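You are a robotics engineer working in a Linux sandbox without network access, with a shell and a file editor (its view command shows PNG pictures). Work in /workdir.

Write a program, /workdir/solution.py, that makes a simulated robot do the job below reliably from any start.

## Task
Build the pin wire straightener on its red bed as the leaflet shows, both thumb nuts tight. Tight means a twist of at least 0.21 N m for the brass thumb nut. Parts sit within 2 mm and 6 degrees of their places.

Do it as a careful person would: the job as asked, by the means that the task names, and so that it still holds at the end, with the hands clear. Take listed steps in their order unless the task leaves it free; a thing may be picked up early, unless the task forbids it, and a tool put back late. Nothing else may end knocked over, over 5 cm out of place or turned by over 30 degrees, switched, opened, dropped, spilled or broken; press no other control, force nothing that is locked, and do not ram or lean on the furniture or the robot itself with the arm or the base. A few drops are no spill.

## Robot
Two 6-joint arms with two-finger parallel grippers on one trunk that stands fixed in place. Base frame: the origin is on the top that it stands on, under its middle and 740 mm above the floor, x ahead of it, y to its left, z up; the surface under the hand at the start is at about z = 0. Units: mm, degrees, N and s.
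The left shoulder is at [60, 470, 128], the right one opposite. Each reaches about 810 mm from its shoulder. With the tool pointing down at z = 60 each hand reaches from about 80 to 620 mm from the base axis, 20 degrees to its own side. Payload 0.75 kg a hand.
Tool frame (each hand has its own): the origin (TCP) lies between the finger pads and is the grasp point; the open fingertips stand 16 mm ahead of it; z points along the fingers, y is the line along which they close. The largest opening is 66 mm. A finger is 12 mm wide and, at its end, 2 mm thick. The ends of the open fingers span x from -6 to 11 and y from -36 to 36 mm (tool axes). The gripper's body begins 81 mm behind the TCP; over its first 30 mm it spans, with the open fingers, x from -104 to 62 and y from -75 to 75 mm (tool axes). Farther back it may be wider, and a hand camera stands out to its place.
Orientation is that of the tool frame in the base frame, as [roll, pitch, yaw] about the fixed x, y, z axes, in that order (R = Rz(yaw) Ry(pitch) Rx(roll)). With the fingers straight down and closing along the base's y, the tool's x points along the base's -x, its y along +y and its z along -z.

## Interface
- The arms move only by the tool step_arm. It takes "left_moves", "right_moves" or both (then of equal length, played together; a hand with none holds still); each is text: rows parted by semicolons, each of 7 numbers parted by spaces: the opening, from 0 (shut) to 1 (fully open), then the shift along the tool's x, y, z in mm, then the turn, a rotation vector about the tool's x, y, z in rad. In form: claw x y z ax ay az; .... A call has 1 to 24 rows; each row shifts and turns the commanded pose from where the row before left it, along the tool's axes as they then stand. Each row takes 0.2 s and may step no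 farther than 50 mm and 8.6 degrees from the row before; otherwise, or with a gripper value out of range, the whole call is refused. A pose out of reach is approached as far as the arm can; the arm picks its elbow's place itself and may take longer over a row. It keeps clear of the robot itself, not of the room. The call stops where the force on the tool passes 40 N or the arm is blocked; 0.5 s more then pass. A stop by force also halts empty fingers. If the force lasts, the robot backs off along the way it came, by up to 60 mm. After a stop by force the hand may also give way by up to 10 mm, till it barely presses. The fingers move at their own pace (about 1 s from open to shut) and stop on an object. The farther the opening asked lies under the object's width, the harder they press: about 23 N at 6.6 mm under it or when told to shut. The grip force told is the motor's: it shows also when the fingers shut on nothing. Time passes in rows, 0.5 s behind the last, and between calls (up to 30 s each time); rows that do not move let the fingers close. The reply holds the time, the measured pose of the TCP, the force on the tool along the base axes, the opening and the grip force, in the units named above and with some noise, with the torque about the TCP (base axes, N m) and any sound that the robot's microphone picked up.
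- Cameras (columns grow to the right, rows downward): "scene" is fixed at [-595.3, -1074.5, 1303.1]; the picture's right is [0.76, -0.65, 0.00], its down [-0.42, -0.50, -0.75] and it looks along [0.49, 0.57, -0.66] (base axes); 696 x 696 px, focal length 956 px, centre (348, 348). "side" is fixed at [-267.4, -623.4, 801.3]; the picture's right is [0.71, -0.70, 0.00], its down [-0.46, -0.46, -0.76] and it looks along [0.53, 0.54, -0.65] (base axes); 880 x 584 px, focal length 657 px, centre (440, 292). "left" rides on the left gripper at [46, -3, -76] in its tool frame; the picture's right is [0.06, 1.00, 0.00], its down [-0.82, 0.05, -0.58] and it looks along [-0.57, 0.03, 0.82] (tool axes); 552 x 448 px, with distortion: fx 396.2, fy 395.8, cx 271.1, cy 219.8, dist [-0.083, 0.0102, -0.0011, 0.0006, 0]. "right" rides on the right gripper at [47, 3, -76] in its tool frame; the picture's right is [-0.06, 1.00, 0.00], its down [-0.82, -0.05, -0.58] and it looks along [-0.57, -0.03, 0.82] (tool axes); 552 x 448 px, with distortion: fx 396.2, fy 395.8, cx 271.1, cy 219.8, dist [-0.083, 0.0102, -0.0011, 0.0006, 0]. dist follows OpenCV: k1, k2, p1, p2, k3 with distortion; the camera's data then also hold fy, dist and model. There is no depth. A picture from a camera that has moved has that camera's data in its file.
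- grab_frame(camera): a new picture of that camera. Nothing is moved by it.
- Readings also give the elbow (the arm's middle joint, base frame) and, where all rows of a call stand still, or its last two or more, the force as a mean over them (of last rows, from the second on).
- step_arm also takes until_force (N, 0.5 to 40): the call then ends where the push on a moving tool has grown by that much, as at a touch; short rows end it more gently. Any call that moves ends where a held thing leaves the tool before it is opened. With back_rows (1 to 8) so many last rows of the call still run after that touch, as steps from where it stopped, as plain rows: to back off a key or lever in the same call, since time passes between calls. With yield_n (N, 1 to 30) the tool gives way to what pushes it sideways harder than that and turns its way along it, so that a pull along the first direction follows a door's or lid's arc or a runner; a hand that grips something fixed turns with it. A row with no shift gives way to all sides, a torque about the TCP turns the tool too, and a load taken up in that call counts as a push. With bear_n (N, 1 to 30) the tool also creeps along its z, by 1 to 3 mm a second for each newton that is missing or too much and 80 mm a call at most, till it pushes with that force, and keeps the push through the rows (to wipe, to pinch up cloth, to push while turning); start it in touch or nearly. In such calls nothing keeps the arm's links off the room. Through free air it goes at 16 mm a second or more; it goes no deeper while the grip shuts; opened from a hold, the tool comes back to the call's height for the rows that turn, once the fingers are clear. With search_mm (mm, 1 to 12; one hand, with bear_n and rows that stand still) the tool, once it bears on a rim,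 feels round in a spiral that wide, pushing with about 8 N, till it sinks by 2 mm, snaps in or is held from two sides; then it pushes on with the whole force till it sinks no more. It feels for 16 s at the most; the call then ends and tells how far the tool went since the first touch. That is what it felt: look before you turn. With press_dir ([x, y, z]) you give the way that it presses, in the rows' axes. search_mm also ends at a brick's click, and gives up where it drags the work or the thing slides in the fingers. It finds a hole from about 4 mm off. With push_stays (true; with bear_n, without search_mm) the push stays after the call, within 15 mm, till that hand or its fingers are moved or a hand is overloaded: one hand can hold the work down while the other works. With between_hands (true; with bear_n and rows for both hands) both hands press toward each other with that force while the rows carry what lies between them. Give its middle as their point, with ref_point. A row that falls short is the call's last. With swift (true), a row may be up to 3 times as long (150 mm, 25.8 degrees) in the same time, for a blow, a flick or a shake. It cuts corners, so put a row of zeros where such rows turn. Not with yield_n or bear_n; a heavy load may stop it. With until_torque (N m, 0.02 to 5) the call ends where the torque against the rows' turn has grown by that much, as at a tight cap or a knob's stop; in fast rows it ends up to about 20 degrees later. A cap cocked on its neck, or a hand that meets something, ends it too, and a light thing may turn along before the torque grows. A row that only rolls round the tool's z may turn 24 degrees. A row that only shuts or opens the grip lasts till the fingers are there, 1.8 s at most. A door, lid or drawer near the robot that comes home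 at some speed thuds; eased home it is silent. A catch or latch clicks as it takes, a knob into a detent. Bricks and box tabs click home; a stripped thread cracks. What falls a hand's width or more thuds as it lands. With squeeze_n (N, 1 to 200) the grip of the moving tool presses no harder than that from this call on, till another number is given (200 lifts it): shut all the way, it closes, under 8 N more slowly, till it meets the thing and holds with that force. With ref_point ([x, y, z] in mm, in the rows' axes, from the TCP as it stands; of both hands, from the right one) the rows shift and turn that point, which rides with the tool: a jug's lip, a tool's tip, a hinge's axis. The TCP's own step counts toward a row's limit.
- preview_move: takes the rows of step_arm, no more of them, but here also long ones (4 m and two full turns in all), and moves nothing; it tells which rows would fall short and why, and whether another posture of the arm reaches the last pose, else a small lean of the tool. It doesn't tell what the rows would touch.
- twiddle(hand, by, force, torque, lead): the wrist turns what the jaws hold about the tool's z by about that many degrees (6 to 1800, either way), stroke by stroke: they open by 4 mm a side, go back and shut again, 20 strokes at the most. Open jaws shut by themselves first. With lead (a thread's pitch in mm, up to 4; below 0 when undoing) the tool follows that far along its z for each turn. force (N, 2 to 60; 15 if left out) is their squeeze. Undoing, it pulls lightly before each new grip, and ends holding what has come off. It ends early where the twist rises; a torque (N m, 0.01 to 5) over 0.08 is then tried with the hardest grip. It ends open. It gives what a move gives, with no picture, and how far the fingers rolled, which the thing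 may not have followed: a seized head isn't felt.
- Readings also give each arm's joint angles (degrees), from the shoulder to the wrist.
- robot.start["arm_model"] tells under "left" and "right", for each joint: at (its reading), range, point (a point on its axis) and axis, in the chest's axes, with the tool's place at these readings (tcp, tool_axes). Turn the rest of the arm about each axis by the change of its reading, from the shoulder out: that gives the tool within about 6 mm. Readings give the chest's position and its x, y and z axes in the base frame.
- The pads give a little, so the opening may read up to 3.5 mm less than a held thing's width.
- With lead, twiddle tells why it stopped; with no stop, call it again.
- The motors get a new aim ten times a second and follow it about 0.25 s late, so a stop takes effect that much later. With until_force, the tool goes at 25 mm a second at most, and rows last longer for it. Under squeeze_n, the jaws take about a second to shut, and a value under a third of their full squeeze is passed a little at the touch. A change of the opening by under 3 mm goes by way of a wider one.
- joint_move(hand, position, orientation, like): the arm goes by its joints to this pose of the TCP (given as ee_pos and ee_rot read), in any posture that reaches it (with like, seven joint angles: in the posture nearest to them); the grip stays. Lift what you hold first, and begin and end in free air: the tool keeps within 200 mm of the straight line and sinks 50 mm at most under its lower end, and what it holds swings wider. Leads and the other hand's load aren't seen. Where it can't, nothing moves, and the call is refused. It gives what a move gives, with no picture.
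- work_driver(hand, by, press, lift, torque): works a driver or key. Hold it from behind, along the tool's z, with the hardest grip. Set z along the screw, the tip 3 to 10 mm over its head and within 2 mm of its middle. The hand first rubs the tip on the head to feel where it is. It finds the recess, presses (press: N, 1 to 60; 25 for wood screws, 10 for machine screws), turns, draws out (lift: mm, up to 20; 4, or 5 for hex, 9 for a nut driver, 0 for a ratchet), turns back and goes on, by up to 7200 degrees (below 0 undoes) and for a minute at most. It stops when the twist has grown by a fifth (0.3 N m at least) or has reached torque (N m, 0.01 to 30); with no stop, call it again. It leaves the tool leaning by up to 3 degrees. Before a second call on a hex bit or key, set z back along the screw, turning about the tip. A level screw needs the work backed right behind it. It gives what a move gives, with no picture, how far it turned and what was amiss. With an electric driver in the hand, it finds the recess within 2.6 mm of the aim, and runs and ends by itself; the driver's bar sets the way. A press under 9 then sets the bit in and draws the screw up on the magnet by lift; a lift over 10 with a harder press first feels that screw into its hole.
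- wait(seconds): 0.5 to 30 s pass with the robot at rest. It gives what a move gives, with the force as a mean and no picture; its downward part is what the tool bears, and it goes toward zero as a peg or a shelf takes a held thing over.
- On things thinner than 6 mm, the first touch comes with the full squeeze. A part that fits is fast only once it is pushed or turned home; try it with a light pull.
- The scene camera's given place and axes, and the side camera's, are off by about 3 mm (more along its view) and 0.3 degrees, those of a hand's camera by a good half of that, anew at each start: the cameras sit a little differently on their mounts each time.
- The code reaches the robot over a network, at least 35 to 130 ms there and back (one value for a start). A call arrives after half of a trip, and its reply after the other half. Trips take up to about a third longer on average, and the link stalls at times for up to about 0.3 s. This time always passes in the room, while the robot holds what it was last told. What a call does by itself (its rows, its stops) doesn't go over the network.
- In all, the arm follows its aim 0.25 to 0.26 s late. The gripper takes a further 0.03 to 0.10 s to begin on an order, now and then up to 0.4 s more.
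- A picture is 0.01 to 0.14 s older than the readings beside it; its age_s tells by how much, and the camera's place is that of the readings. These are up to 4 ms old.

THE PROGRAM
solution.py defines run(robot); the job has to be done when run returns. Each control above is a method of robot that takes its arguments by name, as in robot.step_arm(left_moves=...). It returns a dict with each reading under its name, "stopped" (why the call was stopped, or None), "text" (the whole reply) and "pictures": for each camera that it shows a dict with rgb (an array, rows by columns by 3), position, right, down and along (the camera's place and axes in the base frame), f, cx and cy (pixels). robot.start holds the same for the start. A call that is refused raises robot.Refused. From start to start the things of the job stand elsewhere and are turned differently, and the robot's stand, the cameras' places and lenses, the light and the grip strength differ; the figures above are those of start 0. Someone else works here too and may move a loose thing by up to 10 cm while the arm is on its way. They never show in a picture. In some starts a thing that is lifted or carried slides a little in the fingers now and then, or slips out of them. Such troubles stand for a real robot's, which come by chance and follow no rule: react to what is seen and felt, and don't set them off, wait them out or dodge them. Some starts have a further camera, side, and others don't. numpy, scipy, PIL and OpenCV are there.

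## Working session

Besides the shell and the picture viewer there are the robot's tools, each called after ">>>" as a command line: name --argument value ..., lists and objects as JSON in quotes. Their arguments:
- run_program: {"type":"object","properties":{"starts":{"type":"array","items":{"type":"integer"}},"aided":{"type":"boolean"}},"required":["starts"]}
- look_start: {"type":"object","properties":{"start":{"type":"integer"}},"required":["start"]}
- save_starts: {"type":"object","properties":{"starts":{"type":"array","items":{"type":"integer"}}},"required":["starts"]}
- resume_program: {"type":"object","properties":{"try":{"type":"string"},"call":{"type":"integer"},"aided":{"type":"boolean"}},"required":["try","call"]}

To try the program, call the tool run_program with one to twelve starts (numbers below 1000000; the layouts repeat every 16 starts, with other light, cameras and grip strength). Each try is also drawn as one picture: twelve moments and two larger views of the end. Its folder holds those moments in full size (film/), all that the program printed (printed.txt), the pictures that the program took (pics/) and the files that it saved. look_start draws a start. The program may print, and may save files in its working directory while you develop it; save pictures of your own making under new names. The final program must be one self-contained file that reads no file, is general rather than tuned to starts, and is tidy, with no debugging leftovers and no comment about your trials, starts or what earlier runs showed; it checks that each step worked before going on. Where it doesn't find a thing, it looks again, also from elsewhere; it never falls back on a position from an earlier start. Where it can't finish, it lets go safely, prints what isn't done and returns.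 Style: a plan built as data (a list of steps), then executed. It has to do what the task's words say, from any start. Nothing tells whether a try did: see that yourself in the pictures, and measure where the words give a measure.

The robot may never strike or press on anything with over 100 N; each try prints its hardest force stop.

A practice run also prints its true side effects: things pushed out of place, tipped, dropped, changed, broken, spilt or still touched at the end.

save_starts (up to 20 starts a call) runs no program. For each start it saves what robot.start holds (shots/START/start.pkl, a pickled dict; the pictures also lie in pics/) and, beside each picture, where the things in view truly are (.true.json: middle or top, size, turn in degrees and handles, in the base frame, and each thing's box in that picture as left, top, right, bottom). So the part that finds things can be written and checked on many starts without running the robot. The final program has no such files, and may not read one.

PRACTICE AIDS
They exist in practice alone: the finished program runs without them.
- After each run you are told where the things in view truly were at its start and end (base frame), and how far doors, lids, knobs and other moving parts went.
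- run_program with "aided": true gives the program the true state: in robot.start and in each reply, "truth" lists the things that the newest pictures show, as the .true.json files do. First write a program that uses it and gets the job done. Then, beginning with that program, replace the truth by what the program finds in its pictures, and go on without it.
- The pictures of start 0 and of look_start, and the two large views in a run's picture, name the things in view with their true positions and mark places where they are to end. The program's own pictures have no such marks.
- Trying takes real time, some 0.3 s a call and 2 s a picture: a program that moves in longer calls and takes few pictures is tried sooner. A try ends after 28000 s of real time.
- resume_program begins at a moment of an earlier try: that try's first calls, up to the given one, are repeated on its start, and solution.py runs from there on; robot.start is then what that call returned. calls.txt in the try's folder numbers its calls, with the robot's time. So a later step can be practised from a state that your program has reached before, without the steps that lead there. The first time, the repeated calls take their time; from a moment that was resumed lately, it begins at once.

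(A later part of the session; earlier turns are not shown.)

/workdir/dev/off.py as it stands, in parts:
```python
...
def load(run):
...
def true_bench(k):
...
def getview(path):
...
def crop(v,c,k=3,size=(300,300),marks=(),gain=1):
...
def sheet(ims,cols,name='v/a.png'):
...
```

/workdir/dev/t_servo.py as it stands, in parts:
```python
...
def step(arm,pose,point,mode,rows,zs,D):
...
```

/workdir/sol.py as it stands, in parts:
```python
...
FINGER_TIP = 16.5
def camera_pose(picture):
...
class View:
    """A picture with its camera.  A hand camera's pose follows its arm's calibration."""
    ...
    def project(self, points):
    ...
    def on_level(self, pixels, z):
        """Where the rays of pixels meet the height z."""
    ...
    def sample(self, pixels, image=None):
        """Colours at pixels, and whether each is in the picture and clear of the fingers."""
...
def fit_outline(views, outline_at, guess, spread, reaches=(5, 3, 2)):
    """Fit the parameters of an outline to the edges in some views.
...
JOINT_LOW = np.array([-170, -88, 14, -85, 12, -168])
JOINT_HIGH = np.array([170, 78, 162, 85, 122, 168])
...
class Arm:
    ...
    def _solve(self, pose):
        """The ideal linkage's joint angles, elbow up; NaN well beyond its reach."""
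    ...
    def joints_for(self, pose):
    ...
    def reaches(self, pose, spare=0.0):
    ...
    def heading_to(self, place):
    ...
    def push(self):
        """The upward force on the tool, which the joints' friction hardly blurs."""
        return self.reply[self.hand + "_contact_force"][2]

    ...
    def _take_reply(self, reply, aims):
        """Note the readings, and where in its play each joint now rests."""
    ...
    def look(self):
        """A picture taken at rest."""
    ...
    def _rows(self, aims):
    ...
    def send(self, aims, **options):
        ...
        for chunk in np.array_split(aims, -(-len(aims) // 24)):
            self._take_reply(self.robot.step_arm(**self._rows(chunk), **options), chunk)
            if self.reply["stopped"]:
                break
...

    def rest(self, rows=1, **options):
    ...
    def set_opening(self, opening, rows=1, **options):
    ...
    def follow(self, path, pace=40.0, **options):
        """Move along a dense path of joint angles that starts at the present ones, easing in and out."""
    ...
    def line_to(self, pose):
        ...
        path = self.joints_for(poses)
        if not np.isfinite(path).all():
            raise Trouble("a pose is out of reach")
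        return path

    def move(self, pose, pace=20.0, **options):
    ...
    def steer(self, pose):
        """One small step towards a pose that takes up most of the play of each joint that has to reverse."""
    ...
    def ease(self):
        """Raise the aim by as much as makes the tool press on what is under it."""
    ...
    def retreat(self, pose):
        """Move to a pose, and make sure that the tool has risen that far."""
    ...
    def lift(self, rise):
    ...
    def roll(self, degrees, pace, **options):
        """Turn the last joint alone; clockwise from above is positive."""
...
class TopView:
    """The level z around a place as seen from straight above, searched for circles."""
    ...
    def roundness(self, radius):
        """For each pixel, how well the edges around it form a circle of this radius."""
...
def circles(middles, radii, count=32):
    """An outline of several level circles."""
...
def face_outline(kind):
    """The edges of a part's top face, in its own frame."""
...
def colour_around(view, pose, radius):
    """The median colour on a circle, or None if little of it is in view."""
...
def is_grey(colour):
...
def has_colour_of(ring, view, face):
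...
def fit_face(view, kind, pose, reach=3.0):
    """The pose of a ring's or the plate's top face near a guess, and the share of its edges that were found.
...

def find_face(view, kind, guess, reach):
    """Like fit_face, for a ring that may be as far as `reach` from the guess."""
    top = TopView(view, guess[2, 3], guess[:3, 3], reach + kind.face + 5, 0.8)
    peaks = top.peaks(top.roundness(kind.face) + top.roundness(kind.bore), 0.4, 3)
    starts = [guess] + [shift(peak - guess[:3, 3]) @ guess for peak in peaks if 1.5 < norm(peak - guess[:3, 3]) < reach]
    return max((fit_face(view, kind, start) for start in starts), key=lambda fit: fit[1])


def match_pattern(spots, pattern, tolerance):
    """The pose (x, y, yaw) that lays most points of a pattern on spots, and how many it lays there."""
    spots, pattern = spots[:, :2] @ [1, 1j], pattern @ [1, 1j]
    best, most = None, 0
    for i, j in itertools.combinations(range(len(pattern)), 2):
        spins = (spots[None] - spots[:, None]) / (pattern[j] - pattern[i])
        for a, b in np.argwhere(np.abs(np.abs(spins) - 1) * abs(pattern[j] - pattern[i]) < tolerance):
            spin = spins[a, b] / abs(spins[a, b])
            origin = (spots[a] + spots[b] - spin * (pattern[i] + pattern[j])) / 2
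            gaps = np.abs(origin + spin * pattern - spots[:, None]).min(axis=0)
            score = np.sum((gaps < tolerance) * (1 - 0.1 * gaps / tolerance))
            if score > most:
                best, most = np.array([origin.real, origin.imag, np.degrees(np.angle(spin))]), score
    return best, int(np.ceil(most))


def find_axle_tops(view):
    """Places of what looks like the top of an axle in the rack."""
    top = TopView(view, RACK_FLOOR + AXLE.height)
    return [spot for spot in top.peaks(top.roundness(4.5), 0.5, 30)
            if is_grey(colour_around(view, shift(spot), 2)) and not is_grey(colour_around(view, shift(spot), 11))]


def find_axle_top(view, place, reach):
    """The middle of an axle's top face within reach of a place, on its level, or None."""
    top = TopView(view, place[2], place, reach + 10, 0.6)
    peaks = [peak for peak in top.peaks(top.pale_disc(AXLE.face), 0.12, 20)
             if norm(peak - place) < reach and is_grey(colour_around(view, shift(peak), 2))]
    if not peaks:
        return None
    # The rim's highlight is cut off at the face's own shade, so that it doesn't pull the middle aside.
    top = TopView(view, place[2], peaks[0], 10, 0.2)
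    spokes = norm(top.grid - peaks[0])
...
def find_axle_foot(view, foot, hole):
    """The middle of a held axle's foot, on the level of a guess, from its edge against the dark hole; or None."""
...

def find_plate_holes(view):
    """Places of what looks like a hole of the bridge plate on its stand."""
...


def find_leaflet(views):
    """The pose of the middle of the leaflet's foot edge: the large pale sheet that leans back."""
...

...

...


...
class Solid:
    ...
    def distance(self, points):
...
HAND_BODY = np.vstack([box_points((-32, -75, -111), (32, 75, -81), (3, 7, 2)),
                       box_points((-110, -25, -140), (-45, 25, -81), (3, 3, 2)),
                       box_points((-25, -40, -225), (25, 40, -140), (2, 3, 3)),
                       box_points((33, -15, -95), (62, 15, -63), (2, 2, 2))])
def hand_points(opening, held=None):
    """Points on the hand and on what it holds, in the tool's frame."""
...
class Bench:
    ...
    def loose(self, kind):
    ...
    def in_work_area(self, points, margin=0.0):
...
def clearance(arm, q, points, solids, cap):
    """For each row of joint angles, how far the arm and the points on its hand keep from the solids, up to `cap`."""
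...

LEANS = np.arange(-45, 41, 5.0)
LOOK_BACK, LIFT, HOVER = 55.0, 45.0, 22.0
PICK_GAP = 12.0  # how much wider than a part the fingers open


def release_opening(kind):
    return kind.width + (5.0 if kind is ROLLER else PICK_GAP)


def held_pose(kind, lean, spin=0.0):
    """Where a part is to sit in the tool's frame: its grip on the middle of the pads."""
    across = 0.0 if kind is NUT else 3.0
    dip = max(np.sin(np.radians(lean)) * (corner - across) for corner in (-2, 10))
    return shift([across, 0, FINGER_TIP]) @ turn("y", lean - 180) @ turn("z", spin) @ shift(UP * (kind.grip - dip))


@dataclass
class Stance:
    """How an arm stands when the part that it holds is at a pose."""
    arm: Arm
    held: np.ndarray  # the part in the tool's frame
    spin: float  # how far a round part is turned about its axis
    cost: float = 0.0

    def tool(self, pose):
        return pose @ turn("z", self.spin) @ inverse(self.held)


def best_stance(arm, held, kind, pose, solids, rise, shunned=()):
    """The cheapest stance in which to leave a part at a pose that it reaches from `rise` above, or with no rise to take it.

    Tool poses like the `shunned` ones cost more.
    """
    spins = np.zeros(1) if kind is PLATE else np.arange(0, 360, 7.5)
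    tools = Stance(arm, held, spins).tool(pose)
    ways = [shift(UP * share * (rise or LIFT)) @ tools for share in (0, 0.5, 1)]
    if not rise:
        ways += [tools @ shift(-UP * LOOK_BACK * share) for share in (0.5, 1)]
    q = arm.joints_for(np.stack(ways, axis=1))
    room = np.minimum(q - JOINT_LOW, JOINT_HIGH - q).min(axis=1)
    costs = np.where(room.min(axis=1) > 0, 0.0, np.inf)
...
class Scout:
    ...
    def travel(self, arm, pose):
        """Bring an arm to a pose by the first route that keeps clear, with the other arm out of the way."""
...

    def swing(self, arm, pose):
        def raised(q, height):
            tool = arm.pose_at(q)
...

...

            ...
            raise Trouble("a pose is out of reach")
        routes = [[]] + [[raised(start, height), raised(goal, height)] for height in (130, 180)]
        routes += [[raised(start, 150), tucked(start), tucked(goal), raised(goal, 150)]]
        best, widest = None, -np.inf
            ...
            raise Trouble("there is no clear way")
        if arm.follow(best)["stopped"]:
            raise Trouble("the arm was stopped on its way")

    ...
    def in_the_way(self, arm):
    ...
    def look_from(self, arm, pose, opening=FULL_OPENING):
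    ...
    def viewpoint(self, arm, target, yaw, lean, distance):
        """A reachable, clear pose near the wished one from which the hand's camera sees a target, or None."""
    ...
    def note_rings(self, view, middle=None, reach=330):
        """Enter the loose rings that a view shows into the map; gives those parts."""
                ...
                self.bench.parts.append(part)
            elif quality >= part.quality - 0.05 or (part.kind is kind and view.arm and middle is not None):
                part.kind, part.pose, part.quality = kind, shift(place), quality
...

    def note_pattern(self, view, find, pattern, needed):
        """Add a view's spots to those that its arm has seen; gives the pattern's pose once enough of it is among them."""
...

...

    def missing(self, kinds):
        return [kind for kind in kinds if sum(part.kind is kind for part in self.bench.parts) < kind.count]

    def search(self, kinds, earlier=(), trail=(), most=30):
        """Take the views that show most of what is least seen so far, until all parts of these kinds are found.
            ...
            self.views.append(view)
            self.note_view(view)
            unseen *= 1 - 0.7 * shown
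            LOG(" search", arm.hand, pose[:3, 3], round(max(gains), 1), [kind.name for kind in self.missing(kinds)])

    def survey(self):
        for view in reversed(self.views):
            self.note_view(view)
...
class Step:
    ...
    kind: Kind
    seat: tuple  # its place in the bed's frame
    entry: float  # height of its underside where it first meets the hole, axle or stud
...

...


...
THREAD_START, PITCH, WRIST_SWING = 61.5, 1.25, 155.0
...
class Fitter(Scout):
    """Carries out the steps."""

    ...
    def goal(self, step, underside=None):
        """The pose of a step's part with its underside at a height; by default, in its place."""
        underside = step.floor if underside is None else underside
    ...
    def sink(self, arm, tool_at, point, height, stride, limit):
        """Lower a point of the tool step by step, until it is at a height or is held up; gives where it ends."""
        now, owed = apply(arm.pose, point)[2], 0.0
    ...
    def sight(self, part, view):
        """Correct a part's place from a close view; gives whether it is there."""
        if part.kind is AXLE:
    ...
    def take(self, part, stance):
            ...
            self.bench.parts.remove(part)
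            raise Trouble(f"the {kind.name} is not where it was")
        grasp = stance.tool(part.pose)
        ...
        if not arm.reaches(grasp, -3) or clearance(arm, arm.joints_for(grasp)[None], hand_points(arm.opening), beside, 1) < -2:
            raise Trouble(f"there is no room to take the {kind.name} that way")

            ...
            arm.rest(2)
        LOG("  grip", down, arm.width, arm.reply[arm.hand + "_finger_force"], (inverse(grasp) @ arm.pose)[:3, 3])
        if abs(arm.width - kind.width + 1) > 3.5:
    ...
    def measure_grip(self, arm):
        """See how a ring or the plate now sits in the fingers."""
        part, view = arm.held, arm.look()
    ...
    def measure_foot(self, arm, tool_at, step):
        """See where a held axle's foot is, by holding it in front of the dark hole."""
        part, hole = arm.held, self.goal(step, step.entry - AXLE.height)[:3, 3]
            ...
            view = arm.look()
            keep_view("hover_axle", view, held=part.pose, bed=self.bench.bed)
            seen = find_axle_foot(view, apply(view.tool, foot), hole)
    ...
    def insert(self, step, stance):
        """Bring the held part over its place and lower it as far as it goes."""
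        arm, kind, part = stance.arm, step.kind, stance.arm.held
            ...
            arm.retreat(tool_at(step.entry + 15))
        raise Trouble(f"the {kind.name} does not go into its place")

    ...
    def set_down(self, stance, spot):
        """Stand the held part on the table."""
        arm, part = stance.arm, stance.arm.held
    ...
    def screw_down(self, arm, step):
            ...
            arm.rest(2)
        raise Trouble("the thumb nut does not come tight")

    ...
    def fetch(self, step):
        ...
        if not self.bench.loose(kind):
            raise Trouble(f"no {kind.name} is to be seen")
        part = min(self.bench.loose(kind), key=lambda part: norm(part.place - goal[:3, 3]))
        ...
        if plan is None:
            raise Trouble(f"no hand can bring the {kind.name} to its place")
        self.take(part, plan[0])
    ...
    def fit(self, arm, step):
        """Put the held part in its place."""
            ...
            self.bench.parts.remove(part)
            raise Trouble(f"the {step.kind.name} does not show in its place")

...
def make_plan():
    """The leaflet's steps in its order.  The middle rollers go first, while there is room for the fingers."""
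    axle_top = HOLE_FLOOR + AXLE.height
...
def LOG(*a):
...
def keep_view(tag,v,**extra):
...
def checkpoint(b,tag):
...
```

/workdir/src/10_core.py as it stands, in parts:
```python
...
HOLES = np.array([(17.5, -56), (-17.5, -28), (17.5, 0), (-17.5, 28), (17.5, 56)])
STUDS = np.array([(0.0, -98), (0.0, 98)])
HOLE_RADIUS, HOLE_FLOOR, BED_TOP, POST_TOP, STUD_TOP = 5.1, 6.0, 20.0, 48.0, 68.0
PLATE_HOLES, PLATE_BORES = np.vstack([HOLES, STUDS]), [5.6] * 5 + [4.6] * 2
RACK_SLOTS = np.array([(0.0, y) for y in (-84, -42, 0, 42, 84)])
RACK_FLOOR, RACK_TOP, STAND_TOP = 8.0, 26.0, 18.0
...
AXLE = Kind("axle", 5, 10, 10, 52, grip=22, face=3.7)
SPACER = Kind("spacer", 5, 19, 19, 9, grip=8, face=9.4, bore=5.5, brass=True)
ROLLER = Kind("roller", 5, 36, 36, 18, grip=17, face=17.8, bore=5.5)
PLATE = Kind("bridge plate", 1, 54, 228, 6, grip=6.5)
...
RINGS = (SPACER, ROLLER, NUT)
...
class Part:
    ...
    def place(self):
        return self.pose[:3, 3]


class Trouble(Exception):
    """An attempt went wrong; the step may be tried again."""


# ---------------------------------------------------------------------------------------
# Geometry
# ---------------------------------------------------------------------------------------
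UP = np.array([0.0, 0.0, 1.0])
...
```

```bash
cd /workdir && mkdir -p old && cp -r src old/src_014 && python3 - <<'E'
def edit(p,pairs):
    s=open(p).read()
    for a,b in pairs:
        assert s.count(a)==1,(p,a,s.count(a))
        s=s.replace(a,b)
    open(p,'w').write(s)
def between(p,a,b):
    s=open(p).read(); i=s.index(a); return s[i:s.index(b,i)] if b else s[i:]

edit('src/10_core.py',[('''        return self.pose[:3, 3]


class Trouble''','''        return self.pose[:3, 3]

    @property
    def tumbled(self):
        """Whether a ring lies otherwise than flat on the table."""
        return self.kind in RINGS and (self.pose[2, 2] < 0.997 or abs(self.place[2] - self.kind.height) > 3)


class Trouble''')])

edit('src/20_arm.py',[('''            self._take_reply(self.robot.step_arm(**self._rows(chunk), **options), chunk)
''','''            try:
                reply = self.robot.step_arm(**self._rows(chunk), **options)
            except self.robot.Refused as refusal:
                raise Trouble(f"a move was refused ({refusal})") from refusal
            self._take_reply(reply, chunk)
'''),
('''        if not np.isfinite(path).all():
            raise''','''        if not np.all(np.abs(np.diff(path, axis=0)) < 45):
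            raise''')])

p='src/35_find.py'
edit(p,[(between(p,'def find_face(','def match_pattern'),'''def find_face(view, kind, guess, reach):
    """Like fit_face, for a ring that may be as far as `reach` from the guess, or a plate that may have tipped."""
    if kind is PLATE:
        fits = [fit_face(view, PLATE, guess @ turn("x", pitch), 6) for pitch in (0, -4, 4, -8, 8)]
    else:
        top = TopView(view, guess[2, 3], guess[:3, 3], reach + kind.face + 5, 0.8)
        peaks = top.peaks(top.roundness(kind.face) + top.roundness(kind.bore), 0.4, 3)
        offsets = [np.zeros(3)] + [peak - guess[:3, 3] for peak in peaks if 1.5 < norm(peak - guess[:3, 3]) < reach]
        fits = [fit_face(view, kind, shift(offset) @ guess) for offset in offsets]
    return max(fits, key=lambda fit: fit[1])


def fit_tumbled(views, ring, spot):
    """The face of a ring at any height and tilt whose bore the first view shows at a spot, and the share of its edges found."""
    pixel = views[0].project(spot)
    places = np.vstack([views[0].on_level(pixel, z) for z in np.arange(ring.height - 4, 88, 2.5)])
    tilts = np.arange(-42, 43, 7)
    attitudes = (turn("x", tilts)[:, None] @ turn("y", tilts)).reshape(-1, 4, 4)
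    poses, contrast = (shift(places)[:, None] @ attitudes).reshape(-1, 4, 4), 0
    bands = [apply(poses, circles(np.zeros((2, 3)), [ring.face + margin, ring.bore + margin], 20)[0]) for margin in (-0.9, 0.9)]
    for view in views:
        tones = np.log(view.image + np.float32(12))
        (inner, seen), (outer, _) = (view.sample(view.project(band), tones) for band in bands)
        contrast = contrast + (np.minimum(norm(inner - outer), 0.35) * seen).sum(axis=1)

    def refine(pose):
        def moved(v):
            return pose @ nudge(v[:3], [*v[3:], 0])

        values, support = fit_outline(views, lambda v: apply(moved(v), face_outline(ring)), np.zeros(5), np.array([3, 3, 5, 8, 8]), (3, 2, 2))
        return moved(values), support

    return max(map(refine, poses[np.argsort(-contrast)[:4]]), key=lambda fit: fit[1])


def find_bores(view, ring):
    """Places, on some level, of what could be the bore of a ring however it lies."""
    top = TopView(view, 30)
    return [peak for peak in top.peaks(top.roundness(ring.bore), 0.45, 40) if has_colour_of(ring, view, shift(peak))]


'''),
(between(p,'def find_plate_holes','def find_leaflet'),'''def find_plate_holes(view, z):
    """Places of what looks like a hole of the bridge plate, if its face is at the height z."""
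    top = TopView(view, z)
    return [spot for spot in top.peaks(top.roundness(5.2), 0.5, 20) if is_grey(colour_around(view, shift(spot), 8))]


'''),
('''    top = TopView(view, RACK_FLOOR + AXLE.height)
''','''    top = TopView(view, z)
'''),('''def find_axle_tops(view):
    """Places of what looks like the top of an axle in the rack."""''','''def find_axle_tops(view, z):
    """Places of what looks like the top of an axle at the height z."""''')])

p='src/40_bench.py'
edit(p,[(between(p,'LEANS = np.arange',None),'''LEANS = np.arange(-45, 41, 5.0)
LOOK_BACK, LIFT, HOVER = 55.0, 45.0, 22.0
PICK_GAP = 12.0  # how much wider than a part the fingers open
TIP = np.array([3.0, 0.0, FINGER_TIP])
HEAVY_REACH = 555.0  # how far out the middle of the hand may be for the shoulder to lift the plate


def pick_opening(part):
    return part.kind.width + (7.0 if part.tumbled else PICK_GAP)


def release_opening(kind):
    return kind.width + (5.0 if kind is ROLLER else PICK_GAP)


def held_pose(part, lean, spin=0.0):
    """Where a part is to sit in the tool's frame: its grip on the middle of the pads."""
    grip = 0.6 * part.kind.height if part.tumbled else part.kind.grip
    dip = max(np.sin(np.radians(lean)) * (corner - TIP[0]) for corner in (-2, 10))
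    return shift(TIP) @ turn("y", lean - 180) @ turn("z", spin) @ shift(UP * (grip - dip))


@dataclass
class Stance:
    """How an arm stands when the part that it holds is at a pose."""
    arm: Arm
    held: np.ndarray  # the part in the tool's frame
    spin: float  # how far a round part is turned about its axis
    cost: float = 0.0

    def tool(self, pose):
        return pose @ turn("z", self.spin) @ inverse(self.held)


def best_stance(arm, held, part, solids, rise, shunned=()):
    """The cheapest stance in which to leave a part at its pose coming from `rise` above, or with no rise to take it.

    Tool poses like the `shunned` ones cost more.
    """
    spins = np.zeros(1) if part.kind is PLATE else np.arange(0, 360, 7.5)
    tools = Stance(arm, held, spins).tool(part.pose)
    ways = [shift(UP * share * (rise or LIFT)) @ tools for share in (0, 0.5, 1)]
    if not rise:
        ways += [tools @ shift(-UP * LOOK_BACK * share) for share in (0.5, 1)]
    q = arm.joints_for(np.stack(ways, axis=1))
    room = np.minimum(q - JOINT_LOW, JOINT_HIGH - q).min(axis=1)
    costs = np.where(room.min(axis=1) > 0, 0.0, np.inf)
    if part.kind is PLATE:
        reach = norm((apply(tools, -UP * arm.links[2] / 2) - arm.shoulder)[:, :2])
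        costs += np.where(reach < HEAVY_REACH, 0.1 * np.maximum(reach - 500, 0), np.inf)
    rows = np.flatnonzero(np.isfinite(costs))
    if len(rows):
        tips = apply(tools[rows[0]], TIP)[2]
        points = hand_points(release_opening(part.kind) if rise else pick_opening(part))
        gap = clearance(arm, q[rows].reshape(-1, 6), points, [solid for solid in solids if solid.top > tips], 12)
        gap = np.minimum(gap.reshape(len(rows), -1).min(axis=1), apply(tools[rows], HAND_BODY)[..., 2].min(axis=1))
        if part.tumbled and not rise:
            lowest = apply(tools[rows], points)[..., 2].min(axis=1)
            gap = np.minimum(gap, 2 + np.minimum(lowest, clearance(arm, q[rows, 0], points, solids, 12)))
        costs[rows] += np.where(gap > 0, 60 / (np.maximum(gap, 0) + 1), np.inf)
        costs[rows] += 0.25 * np.maximum(25 - room[rows], 0).sum(axis=1) + 0.015 * np.abs(q[rows, 0, 5])
        # A nearly straight elbow makes fine moves shaky.
        costs[rows] += (0.012 if rise else 0.003) * np.maximum(70 - q[rows, 0, 2], 0) ** 2
        for other in shunned:
            costs[rows] += 25 * np.exp(-(angle_of(inverse(other) @ tools[rows]) / 30) ** 2)
    return Stance(arm, held, spins[costs.argmin()], costs.min())


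def plan_transfer(arms, bench, part, goal, rise, shunned=()):
    """The cheapest pair of stances in which one arm takes a part and leaves it at a goal, and its cost."""
    solids, best, least = bench.solids(without=part), None, np.inf
    for lean in sorted(LEANS, key=abs):
        if least < 11 + 0.2 * abs(lean):
            break
        for arm, spin in itertools.product(arms, (90, -90) if part.kind is PLATE else (0,)):
            held = held_pose(part, lean, spin)
            take = best_stance(arm, held, part, solids, 0, shunned)
            cost = take.cost + 0.2 * abs(lean)
            if cost + 4 < least:
                leave = best_stance(arm, held, Part(part.kind, goal), solids, rise)
                if cost + leave.cost < least:
                    best, least = (take, leave), cost + leave.cost
    return best, least


def free_spots(bench, kind, near):
    """Poses in which a part could stand on the table with room for a hand, the nearest to a place first."""
    places = at_height(np.mgrid[120:560:20, -600:600:20].reshape(2, -1).T, kind.height)
    places = places[bench.in_work_area(places, 100)]
    places = places[np.argsort(norm(places - near))]
    yaws = [0, -30, 30] if kind is PLATE else [0]
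    spots = (shift(places)[:, None] @ turn("z", yaws)).reshape(-1, 4, 4)
    spine = np.linspace([0, -0.5, 0], [0, 0.5, 0], 7) * (kind.length - kind.width) + UP * (4 - kind.height)
    room = np.min([solid.distance(apply(spots, spine)) for solid in bench.solids()], axis=(0, 2)) - kind.width / 2
    chosen = []
    for spot in spots[room > 30]:
        if all(norm((spot - other)[:3, 3]) > 50 or angle_of(inverse(other) @ spot) > 1 for other in chosen):
            chosen.append(spot)
    return chosen


''')])

p='src/50_survey.py'
edit(p,[('''    def swing(self, arm, pose):
''','''    def side_ways(self, arm, pose):
        """Ways that bring a load to a pose over the bed from the bed's side rather than across the work."""
        bed = self.bench.bed
        start, end = (apply(inverse(bed), tool[:3, 3]) for tool in (arm.pose, pose))
        lane = np.array([85.0, 165.0])
        if np.all(np.abs(start[:2]) < lane * 0.6) or np.any(np.abs(end[:2]) > lane):
            return []
        ways = []
        for side in (1, -1) if start[0] > 0 else (-1, 1):
            stops = [np.clip(start[1], -lane[1], lane[1])] * int(side * start[0] < lane[0]) + [end[1]]
            poses = shift(apply(bed, [(side * lane[0], y, end[2]) for y in stops]) - pose[:3, 3]) @ pose
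            if side * start[0] > -40 and arm.reaches(poses).all():
                ways.append(list(arm.joints_for(poses)))
        return ways

    def swing(self, arm, pose):
'''),
('''        routes = [[]] + [[raised(start, height), raised(goal, height)] for height in (130, 180)]
''','''        heavy = arm.held is not None and arm.held.kind is PLATE
        ways = self.side_ways(arm, pose) if arm.held and not heavy else []
        routes = ways + [[raised(start, pose[2, 3])] + way for way in ways]
        routes += [[]] + [[raised(start, height), raised(goal, height)] for height in (130, 180)]
'''),
('''        if arm.follow(best)["stopped"]:
            raise Trouble("the arm was stopped on its way")''','''        stopped = arm.follow(best, 22 if heavy else 40)["stopped"]
        if stopped:
            raise Trouble(f"the arm was {stopped}")'''),
('''            elif quality >= part.quality - 0.05 or (part.kind is kind and view.arm and middle is not None):''',
'''            elif not part.tumbled and (quality >= part.quality - 0.05 or (part.kind is kind and view.arm and middle is not None)):'''),
(between(p,'    def note_pattern','    def missing'),'''    def note_tumbled(self, view, ring):
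        """Enter a ring that lies tilted or on top of something, once further views have borne it out."""
        def is_new(place):
            return self.bench.in_work_area(place) and not any(
                norm(view.on_level(view.project(place), part.place[2])[0] - part.place) < 9
                for part in self.bench.parts if part.kind is ring)

        arm = view.arm
        for spot in filter(is_new, find_bores(view, ring)):
            pose, support = fit_tumbled([view], ring, spot)
            place = pose[:3, 3]
            LOG("  tumbled?", place, pose[:3, 2], support)
            if support > 0.65 and is_new(place):
                poses = [self.viewpoint(arm, place, arm.heading_to(place) + turned, 0, 180) for turned in (45, -45)]
                views = [view] + [self.look_from(arm, pose) for pose in poses if pose is not None]
                pose, support = fit_tumbled(views, ring, place)
                LOG("  tumbled!", pose[:3, 3], pose[:3, 2], support, len(views))
                keep_view("tumbled_" + ring.name, views[-1], part=pose)
                if support > 0.6 and is_new(pose[:3, 3]):
                    self.bench.parts.append(Part(ring, pose))
                    return

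    def note_pattern(self, view, find, z, pattern, needed):
        """Add a view's spots on a level to those that its arm has seen; gives the pattern's pose once enough of it is among them."""
        spots = self.spots.setdefault((view.arm.hand, z), [])
        for spot in find(view, z):
            if self.bench.in_work_area(spot):
                spots[:] = [other for other in spots[-60:] if norm(other - spot) > 4] + [spot]
        pose, count = match_pattern(np.reshape(spots, (-1, 3)), pattern, 3.0)
        return flat_pose(*pose) if count >= needed else None

    def note_axles(self, view):
        bench, top = self.bench, RACK_FLOOR + AXLE.height
        if bench.rack is None:
            bench.rack = self.note_pattern(view, find_axle_tops, top, RACK_SLOTS, 5)
            if bench.rack is not None:
                bench.parts += [Part(AXLE, shift(place)) for place in apply(bench.rack, at_height(RACK_SLOTS, top))]
            return
        for place in apply(bench.rack, at_height(RACK_SLOTS, top)):
            if all(norm(part.place - place) > 15 for part in bench.parts) and find_axle_top(view, place, 5) is not None:
                bench.parts.append(Part(AXLE, shift(place)))

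    def note_plate(self, view):
        for floor in (STAND_TOP, 0):
            pose = self.note_pattern(view, find_plate_holes, floor + PLATE.height, PLATE_HOLES, 6)
            if pose is not None:
                if floor and self.bench.stand is None:
                    self.bench.stand = pose
                self.bench.parts.append(Part(PLATE, pose @ shift(UP * (floor + PLATE.height))))
                return

    def note_view(self, view):
        """Enter what a view shows into the map."""
        if view.arm is None:
            self.note_rings(view, self.bench.bed[:3, 3], 520)
            return
        self.note_rings(view)
        if self.missing([AXLE]):
            self.note_axles(view)
        if self.missing([PLATE]):
            self.note_plate(view)

'''),
('''            self.note_view(view)
            unseen *= 1 - 0.7 * shown
''','''            self.note_view(view)
            for ring in self.missing(kinds):
                if ring in RINGS and not earlier:
                    self.note_tumbled(view, ring)
            unseen *= 1 - 0.7 * shown
'''),
])
E
cat > src/60_build.py <<'E'
# ---------------------------------------------------------------------------------------
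# Taking a part and putting it in its place
# ---------------------------------------------------------------------------------------

@dataclass(frozen=True)
class Step:
    """One thing to do to one part on the bed."""
    verb: str
    kind: Kind
    seat: tuple  # the part's place in the bed's frame
    entry: float  # height of its underside where it first meets the hole, axle, stud or thread
    floor: float  # height of its underside at the end

    def __str__(self):
        return f"{self.verb} the {self.kind.name} at ({self.seat[0]:g}, {self.seat[1]:g}) on the bed"

    @property
    def rise(self):
        """How far above its place the part begins to go down."""
        return self.entry - self.floor + HOVER

    @property
    def caught(self):
        """The height under which the part can only drop into its place."""
        return self.floor + 2.5 if self.kind in (PLATE, NUT) else self.entry - 6


ATTEMPTS = 8
TOUCH = 5.0  # N by which the push grows when the tool is held up
# Where to aim beside the believed place when a part doesn't go in: ahead and sideways of the hand.
ASIDES = [(0, 0), (0, 0), (1.2, 0), (-1.2, 0), (0, 1.2), (0, -1.2), (1.3, 1.3), (-1.3, -1.3), (1.3, -1.3), (-1.3, 1.3)]
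PITCH, WRIST_SWING, NUT_OPENING = 1.25, 155.0, NUT.width + 16
# The twist to go for, and the least that leaves 0.21 N m after the wrist's friction.
TIGHT, TIGHT_ENOUGH = 0.36, 0.29


class Fitter(Scout):
    """Carries out the steps."""

    def __init__(self, robot):
        super().__init__(robot)
        self.shunned = []  # tool poses from which the present step has gone wrong
        self.trail = []  # places where its part has been

    def goal(self, step, underside=None):
        """The pose of a step's part with its underside at a height; by default, in its place."""
        underside = step.floor if underside is None else underside
        return self.bench.bed @ shift([*step.seat, underside + step.kind.height])

    # Fine moves.  `tool_at` gives the tool's pose for each height of a point on it.

    def centre(self, arm, tool_at, point, height, tolerance, tries, limit):
        """Steer a point of the tool over its place while it sinks to a height, unless it is held up."""
        for _ in range(tries):
            now = apply(arm.pose, point)
            miss = norm((apply(tool_at(now[2]), point) - now)[:2])
            LOG("   centre", miss, now[2] - height, arm.push)
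            if (miss < tolerance and abs(now[2] - height) < 2) or arm.push > limit:
                break
            arm.steer(tool_at(height if now[2] < height - 1.5 else max(height - 0.5, now[2] - 2 - (now[2] - height) / 3)))

    def sink(self, arm, tool_at, point, height, stride, limit):
        """Lower a point of the tool step by step, until it is at a height or is held up; gives where it ends."""
        now, owed = apply(arm.pose, point)[2], 0.0
        while now > height + 0.7 and arm.push < limit and owed < 20:
            wanted = max(now - stride, height - 1)
            arm.steer(tool_at(wanted))
            now = apply(arm.pose, point)[2]
            owed = max(0.0, owed + now - wanted)
            LOG("   sink", apply(arm.pose, point) - apply(tool_at(height), point), arm.reply[arm.hand + "_contact_force"])
        return now

    # Taking

    def sight(self, part, view):
        """Correct a part's place from a close view; gives whether it is there."""
        if part.kind is AXLE:
            top = find_axle_top(view, part.place, 8)
            pose, support = (part.pose, 0) if top is None else (shift(top - part.place) @ part.pose, 1)
        else:
            self.note_rings(view, part.place, 110)
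            pose, support = find_face(view, part.kind, part.pose, 14)
        LOG("  sight", part.kind.name, part.place, pose[:3, 3], support)
        if support > 0.55:
            part.pose = pose
        return support > 0.55

    def take(self, part, stance):
        arm, kind, opening = stance.arm, part.kind, pick_opening(part)
        self.trail.append(part.place)
        view = self.look_from(arm, stance.tool(part.pose) @ shift(-UP * LOOK_BACK), opening)
        found = self.sight(part, view)
        keep_view("look_" + kind.name, view, part=part.pose)
        grasp = stance.tool(part.pose)
        depth = apply(grasp, TIP)[2]
        self.shunned.append(grasp)
        if not found:
            self.bench.parts.remove(part)
            raise Trouble(f"the {kind.name} is not where it was")
        beside = [solid for solid in self.bench.solids(without=part) if solid.top > depth]
        if not arm.reaches(grasp, -3) or clearance(arm, arm.joints_for(grasp)[None], hand_points(opening), beside, 1) < -2:
            raise Trouble(f"there is no room to take the {kind.name} that way")

        def tool_at(height):
            return grasp @ shift(UP * (height - depth) / grasp[2, 2])

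        arm.move(tool_at(part.place[2] + 18), 12)
        self.centre(arm, tool_at, TIP, part.place[2] + 4, 1.5, 7, arm.push + TOUCH)
        down = self.sink(arm, tool_at, TIP, depth, 6, arm.push + TOUCH) < depth + 3
        arm.ease()
        if down:
            arm.set_opening(0)
            arm.rest(2)
        LOG("  grip", down, arm.width, arm.reply[arm.hand + "_finger_force"], (inverse(grasp) @ arm.pose)[:3, 3])
        held = self.find_grip(arm, part, stance) if abs(arm.width - kind.width + 1) < 3.5 else None
        if held is None or norm((held - stance.held)[:2, 3]) > 6:
            keep_view("miss_" + kind.name, arm.look(), part=part.pose)
            arm.set_opening(opening)
            arm.retreat(grasp @ shift(-UP * LOOK_BACK))
            raise Trouble(f"the fingers did not close well on the {kind.name}")
        self.bench.parts.remove(part)
        self.shunned.pop()
        arm.held = Part(kind, held)
        arm.lift(LIFT)
        self.check_held(arm)

    def find_grip(self, arm, part, stance):
        """The pose in the tool's frame of a part just gripped.  The fingers have centred it, and squared it, where it lay."""
        view, held = arm.look(), inverse(arm.pose) @ part.pose @ turn("z", stance.spin)
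        attitude = turn("y", np.degrees(np.arctan2(-held[0, 2], -held[2, 2])) - 180)
        held = shift(held[:3, 3] * [1, 0, 1]) @ attitude @ turn("z", 90 * round(yaw_of(inverse(attitude) @ held) / 90))
        if part.kind is not AXLE:
            seen, support = find_face(view, part.kind, view.tool @ held, 10)
            LOG("  in hand", (inverse(held) @ inverse(view.tool) @ seen)[:3, 3], support)
            if support > 0.55:
                held = inverse(view.tool) @ seen
        keep_view("shut_" + part.kind.name, view, held=held)
        return held

    def still_holds(self, arm):
        """Whether the held part is still in the fingers.  If not they are opened, to let go of anything else."""
        kind = arm.held.kind
        self.trail += list(np.linspace(self.trail[-1], arm.pose[:3, 3], 4))
        if arm.width < kind.width - 5:
            held, arm.held = arm.held, None
            arm.set_opening(release_opening(kind))
            keep_view("slip_" + kind.name, arm.look(), held=held.pose)
        return arm.held is not None

    def check_held(self, arm):
        name = arm.held.kind.name
        if not self.still_holds(arm):
            raise Trouble(f"the {name} slipped out of the fingers")

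    def fetch(self, step):
        """Take the part of a step's kind that is nearest to its place, by way of the table if need be; gives the arm."""
        kind, goal = step.kind, self.goal(step)
        if self.missing([kind]):
            self.spots.clear()
            self.search([kind], trail=self.trail, most=12)
        if not self.bench.loose(kind):
            raise Trouble(f"no {kind.name} is to be seen")
        part = min(self.bench.loose(kind), key=lambda part: (not part.tumbled, norm(part.place - goal[:3, 3])))
        plan, cost = (None, np.inf) if part.tumbled else plan_transfer(self.arms, self.bench, part, goal, step.rise, self.shunned)
        LOG("STEP", step, part.place, cost, plan and (plan[0].arm.hand, int(np.degrees(np.arctan2(-plan[0].held[0, 2], -plan[0].held[2, 2]))), int(plan[0].spin), int(plan[1].spin)))
        if cost > 70 and kind is not AXLE:
            relay, spot = self.plan_relay(part, step, cost)
            if relay:
                self.take(part, relay[0])
                self.set_down(relay[1], spot)
                return self.fetch(step)
        if plan is None:
            raise Trouble(f"no hand can bring the {kind.name} to its place")
        self.take(part, plan[0])
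        return plan[0].arm

    def plan_relay(self, part, step, least):
        """Stances that bring a part to a free spot from which it goes to its place for less than a cost, and that spot."""
        goal, best, count = self.goal(step), (None, None), 0
        for spot in free_spots(self.bench, part.kind, (goal[:3, 3] + part.place) / 2)[:40]:
            onward = plan_transfer(self.arms, self.bench, Part(part.kind, spot), goal, step.rise)[1]
            if onward < 45:
                relay, first = plan_transfer(self.arms, self.bench, part, spot, LIFT, self.shunned)
                LOG("  relay", spot[:3, 3], yaw_of(spot), first, onward)
                if first + onward < least:
                    best, least = (relay, spot), first + onward
                count += 1
                if count >= (4 if best[0] else 12):
                    break
        return best

    # Putting

    def measure_grip(self, arm):
        """See how a ring or the plate now sits in the fingers."""
        part, view = arm.held, arm.look()
        believed = view.tool @ part.pose
        seen, support = find_face(view, part.kind, believed, 10)
        change = inverse(believed) @ seen
        LOG("  hover", change[:3, 3], np.degrees(Rotation.from_matrix(change[:3, :3]).as_rotvec()), support)
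        keep_view("hover_" + part.kind.name, view, held=part.pose, bed=self.bench.bed)
        if support > 0.55:
            part.pose = part.pose @ change

    def measure_foot(self, arm, tool_at, step, limit):
        """See where a held axle's foot is, by holding it in front of the dark hole."""
        part, hole = arm.held, self.goal(step, step.entry - AXLE.height)[:3, 3]
        foot = apply(part.pose, -UP * AXLE.height)
        for height, ahead in ((12, 0), (10, 3), (14, -3)):
            camera = apply(tool_at(step.entry + height), arm.mount[:3, 3]) - hole
            aside = shift(at_height(camera * ((height + 1.5) / (camera[2] - height) - (4.9 + ahead) / norm(camera[:2])), 0))
            self.centre(arm, lambda z: aside @ tool_at(z), foot, step.entry + height, 1.5, 5, limit)
            view = arm.look()
            keep_view("hover_axle", view, held=part.pose, bed=self.bench.bed)
            seen = find_axle_foot(view, apply(view.tool, foot), hole)
            if seen is not None:
                part.pose = shift((apply(inverse(view.tool), seen) - foot) * [1, 0, 1]) @ part.pose
                return

    def insert(self, arm, step):
        """Bring the held part over its place and lower it as far as it goes."""
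        kind, part, aside = step.kind, arm.held, np.eye(4)
        stance = best_stance(arm, part.pose, Part(kind, self.goal(step)), self.bench.solids(), step.rise, self.shunned)
        if not np.isfinite(stance.cost):
            raise Trouble(f"the {kind.name} can't be put in its place as it is held")

        def tool_at(underside):
            return self.goal(step, underside) @ turn("z", stance.spin) @ aside @ inverse(part.pose)

        self.travel(arm, tool_at(step.entry + HOVER))
        limit = arm.push + TOUCH
        for offset in ASIDES:
            self.check_held(arm)
            aside = np.eye(4)
            if kind is AXLE:
                self.measure_foot(arm, tool_at, step, limit)
            else:
                self.measure_grip(arm)
            aside, foot = shift([*offset, 0]), apply(part.pose, -UP * kind.height)
            self.centre(arm, tool_at, foot, step.entry + 3, 0.6, 12, limit)
            height = self.sink(arm, tool_at, foot, step.entry - 4.5, 2, limit)
            if height < step.entry - 3:
                height = self.sink(arm, tool_at, foot, step.floor, 5, limit)
                if height > step.floor + 2:
                    height = self.sink(arm, tool_at, foot, step.floor, 2, limit + TOUCH)
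            self.check_held(arm)
            if height < step.caught:
                return
            LOG("  STALL", height - step.entry)
            keep_view("stall_" + kind.name, arm.look(), held=part.pose, bed=self.bench.bed)
            if height > step.entry + 1.5:
                # Touching early means that the part has slid down in the fingers.
                part.pose = part.pose @ shift(UP * (step.entry - height))
            arm.ease()
            arm.retreat(tool_at(step.entry + 16))
        self.shunned.append(arm.pose)
        raise Trouble(f"the {kind.name} does not go into its place")

    def let_go(self, arm, rise):
        kind, arm.held = arm.held.kind, None
        arm.ease()
        arm.set_opening(release_opening(kind))
        arm.lift(rise)

    def set_down(self, stance, spot):
        """Stand the held part on the table."""
        arm, part = stance.arm, stance.arm.held
        foot = apply(part.pose, -UP * part.kind.height)

        def tool_at(underside):
            return shift(UP * underside) @ spot @ turn("z", stance.spin) @ inverse(part.pose)

        self.travel(arm, tool_at(LIFT))
        self.check_held(arm)
        limit = arm.push + TOUCH
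        self.sink(arm, tool_at, foot, 8, 8, limit)
        self.sink(arm, tool_at, foot, -8, 2.5, limit)
        self.check_held(arm)
        self.bench.parts.append(Part(part.kind, spot))
        self.let_go(arm, LIFT)

    def clear_hands(self):
        """Set whatever a hand still holds down on the table."""
        for arm in self.arms:
            if arm.held and self.still_holds(arm):
                kind, solids = arm.held.kind, self.bench.solids()
                spots = free_spots(self.bench, kind, arm.pose[:3, 3])[:12]
                stances = [best_stance(arm, arm.held.pose, Part(kind, spot), solids, LIFT) for spot in spots]
                if not any(np.isfinite(stance.cost) for stance in stances):
                    raise Trouble(f"there is no room to set the {kind.name} down")
                self.set_down(*min(zip(stances, spots), key=lambda option: option[0].cost))

    def shows_in_place(self, view, step):
        goal = self.goal(step)
        if step.kind is AXLE:
            top = find_axle_top(view, goal[:3, 3], 5)
            LOG("  check", None if top is None else top - goal[:3, 3])
            return top is not None and norm(top - goal[:3, 3]) < 3
        seen, support = fit_face(view, step.kind, goal)
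        LOG("  check", (seen - goal)[:3, 3], support)
        return support > 0.35 and norm((seen - goal)[:3, 3]) < 2 and (step.kind is PLATE or has_colour_of(step.kind, view, seen))

    def confirm(self, step):
        """Enter a step's part as built if it shows in its place, from where the nearer hand is or else from farther off."""
        part = Part(step.kind, self.goal(step), built=True)
        arm = min(self.arms, key=lambda arm: norm(arm.pose[:3, 3] - part.place))
        self.bench.parts.append(part)
        shown = False
        try:
            view = arm.look()
            keep_view("done_" + step.kind.name, view, part=part.pose, bed=self.bench.bed)
            shown = self.shows_in_place(view, step)
            for turned in (25, -25):
                pose = None if shown else self.viewpoint(arm, part.place, arm.heading_to(part.place) + turned, 0, 190)
                if pose is not None:
                    shown = self.shows_in_place(self.look_from(arm, pose), step)
        finally:
            if not shown:
                self.bench.parts.remove(part)
        return shown

    def put(self, step):
        # A part that left the fingers over its place may have fallen into it.
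        was_there = any(norm((place - self.goal(step)[:3, 3])[:2]) < 40 for place in self.trail)
        if was_there and self.missing([step.kind]) and self.confirm(step):
            return
        arm = self.fetch(step)
        self.insert(arm, step)
        self.let_go(arm, step.rise + 15)
        if not self.confirm(step):
            raise Trouble(f"the {step.kind.name} does not show in its place")

    # The thumb nuts

    def nut_height(self, view, step, underside):
        """The height of the underside of a nut on its stud, as seen near a guess; the guess if it doesn't show."""
        guess = self.goal(step, underside)
        seen, support = find_face(view, NUT, guess, 8)
        ray, miss = seen[:3, 3] - view.pose[:3, 3], (guess - seen)[:2, 3]
        along = miss @ ray[:2] / (ray[:2] @ ray[:2])
        LOG("  nut", underside + along * ray[2], support, norm(miss - along * ray[:2]))
        return underside + along * ray[2] if support > 0.55 and norm(miss - along * ray[:2]) < 2 else underside

    def twist_home(self, arm):
        """Turn a seated nut on in small steps until the twist is high or the fingers slide; gives the twist reached."""
        twists, most = [0.0, 0.0], 0.0
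        while len(twists) < 24 and most < TIGHT and arm.q[5] < JOINT_HIGH[5] - 3:
            arm.roll(2, 1.1)
            twists.append(arm.twist)
            most = max(most, np.mean(twists[-3:]))
        LOG("   tighten", arm.q[5], np.array(twists[2:]), arm.reply[arm.hand + "_finger_force"])
        return most

    def tighten(self, step):
        """Turn a nut down its stud by strokes of the wrist, looking at its height after each, until it is tight."""
        stud, point, underside = self.goal(step)[:3, 3], UP * FINGER_TIP, step.entry
        arm = min(self.arms, key=lambda arm: norm((stud - arm.shoulder)[:2]) - 100 * self.in_the_way(arm)
                  + 1000 * ~arm.reaches(tool_pose(stud + UP * 60, arm.heading_to(stud)), 20))

        def tool_at(tips):
            return tool_pose(at_height(stud, tips), arm.heading_to(stud) + WRIST_SWING, 0, point)

        arm.opening = NUT_OPENING
        self.travel(arm, tool_at(underside + NUT.height + 20))
        underside = self.nut_height(arm.look(), step, underside)
        for _ in range(14):
            tips = underside + NUT.height - NUT.grip
            self.centre(arm, tool_at, point, tips, 1.0, 9, arm.push + TOUCH)
            arm.ease()
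            arm.set_opening(0)
            arm.rest(2)
            if abs(arm.width - NUT.width + 1) > 3.5:
                arm.set_opening(NUT_OPENING)
                raise Trouble("the fingers did not close on the thumb nut")
            if underside > step.entry - 1:
                # A light push starts the thread.
                self.sink(arm, tool_at, point, tips - 4, 1.5, arm.push + 3)
            start = arm.q[5]
            stopped = arm.roll(WRIST_SWING - start, 20, until_torque=0.15)["stopped"]
            LOG("  stroke", start, arm.q[5], bool(stopped), arm.twist, arm.reply[arm.hand + "_contact_force"], arm.width)
            underside = max(step.floor, underside - PITCH * (arm.q[5] - start) / 360)
            twist = self.twist_home(arm) if stopped and underside < step.floor + 2 else 0.0
            arm.set_opening(NUT_OPENING)
            view = arm.look()
            keep_view("stroke", view, part=self.goal(step, underside))
            underside = self.nut_height(view, step, underside)
            if twist > TIGHT_ENOUGH and underside < step.floor + 1.5:
                arm.lift(LIFT)
                return
            arm.roll(-WRIST_SWING - arm.q[5], 22)
        raise Trouble("the thumb nut does not come tight")

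    def do(self, step):
        """Carry out a step; after a mishap, clear the hands and try again."""
        self.shunned, self.trail = [], []
        for _ in range(ATTEMPTS):
            try:
                self.clear_hands()
                return getattr(self, step.verb)(step)
            except Trouble as trouble:
                LOG("TROUBLE", trouble)
                checkpoint(self, "trouble")
                mishap = trouble
        raise mishap


def make_plan():
    """The leaflet's steps in its order.  The middle rollers go first, while there is room for the fingers."""
    axle_top = HOLE_FLOOR + AXLE.height
    plan = [Step("put", AXLE, tuple(hole), BED_TOP, HOLE_FLOOR) for hole in HOLES]
    plan += [Step("put", SPACER, tuple(hole), axle_top, BED_TOP) for hole in HOLES]
    plan += [Step("put", ROLLER, tuple(hole), axle_top, BED_TOP + SPACER.height) for hole in HOLES[[2, 1, 3, 0, 4]]]
    plan += [Step("put", PLATE, (0, 0), STUD_TOP, POST_TOP)]
    for stud in STUDS:
        plan += [Step("put", NUT, tuple(stud), STUD_TOP, THREAD_START),
                 Step("tighten", NUT, tuple(stud), THREAD_START, POST_TOP + PLATE.height)]
    return plan


E
python3 - <<'E'
p='/workdir/src/10_core.py'; s=open(p).read()
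s=s.replace("HOLE_RADIUS, HOLE_FLOOR, BED_TOP, POST_TOP, STUD_TOP = 5.1, 6.0, 20.0, 48.0, 68.0\n","HOLE_RADIUS, HOLE_FLOOR, BED_TOP = 5.1, 6.0, 20.0\nPOST_TOP, THREAD_START, STUD_TOP = 48.0, 61.5, 68.0\n"); open(p,'w').write(s)
E
./build.sh dev/harness.py dev/t_all.py; python3 -m pyflakes sol.py 2>&1 | head
```

```text
python3.13: No module named pyflakes
```

```bash
cd /workdir && cat >> dev/off.py <<'E'
def picviews(run,a,b):
    """Views of the pictures a run took, with the calibration of its kept views."""
    arms={}
    for f in sorted(glob.glob(f'/workdir/runs/{run}/view_*'))[::-3]:
        if len(arms)==2: break
        v=getview(f); arms.setdefault(v.arm.hand,v.arm)
    out=[]
    for f in sorted(glob.glob(f'/workdir/runs/{run}/pics/*.json'),key=lambda f:int(f.split('/')[-1].split('_')[0])):
        n,h=f.split('/')[-1][:-5].split('_')
        if a<=int(n)<=b and h in arms:
            p=json.load(open(f)); p['rgb']=cv2.imread(f[:-4]+'png')[...,::-1].copy(); A=arms[h]
            v=View(p,A,A._solve(camera_pose(p)@inverse(A.mount)),66); v.n=int(n); out.append(v)
    return out
E
cat > /tmp/a.py <<'E'
import sys; sys.path.insert(0,'/workdir/dev'); from off import *
import sol; sol.LOG=lambda *a:None
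for k in (0,1,2,3,4,5,13):
    arms,B=true_bench(k); F=Fitter.__new__(Fitter); F.arms,F.bench,F.shunned=arms,B,[]
    st=make_plan()[15]; B.parts=[p for p in B.parts if p.kind is PLATE]+[Part(s.kind,F.goal(s),built=True) for s in make_plan()[:15]]
    part=B.parts[0]; t=time.time(); plan,c=plan_transfer(arms,B,part,F.goal(st),st.rise); r=None
    if c>70: r,spot=F.plan_relay(part,st,c)
    print(k,B.bed[:2,3],round(c,1),plan and plan[0].arm.hand,r and (r[0].arm.hand,round(r[0].cost+r[1].cost,1),spot[:2,3],yaw_of(spot),plan_transfer(arms,B,Part(PLATE,spot),F.goal(st),st.rise)[1]),round(time.time()-t,1))
V=picviews('014_start36',617,640); ims=[]; hits=[]
for v in V:
    t=time.time(); S=find_bores(v,ROLLER); R=[fit_tumbled([v],ROLLER,s) for s in S]
    print(v.n,len(S),[(p[:3,3].round().tolist(),p[:2,2].round(2).tolist(),round(s,2)) for p,s in R if s>0.5],round(time.time()-t,1))
    for p,s in R:
        if s>0.6 and norm(p[:2,3]-[322,-53])<25: hits.append((v,p))
    ims.append(crop(v,[276,224],0.7,(386,314),[(apply(p,face_outline(ROLLER)[0][::4]),(0,255,0)) for p,s in R if s>0.6]))
for i in range(1,len(hits)):
    p,s=fit_tumbled([hits[0][0],hits[i][0]],ROLLER,hits[0][1][:3,3]); print(p[:3,3],p[:3,2],np.degrees(np.arccos(p[2,2])),s)
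sheet(ims,4)
E
python3 /tmp/a.py
```

```text
0 [280.  10.] 14.8 right None 0.2
1 [280. -40.] 11.2 right None 0.0
2 [330.  60.] 23.0 right None 0.5
3 [330. -40.] 13.0 right None 0.1
4 [330.  10.] 17.7 right None 0.6
5 [330. 110.] inf None ('right', np.float64(11.4), array([220.,  20.]), np.float64(0.0), np.float64(10.606717404501808)) 3.5
13 [330. 210.] inf None ('right', np.float64(11.4), array([240.,  20.]), np.float64(29.999999999999996), np.float64(10.573702627978355)) 3.5
620 2 [([260.0, 23.0, 16.0], [-0.05, -0.02], np.float64(0.85))] 0.9
624 1 [] 0.5
```

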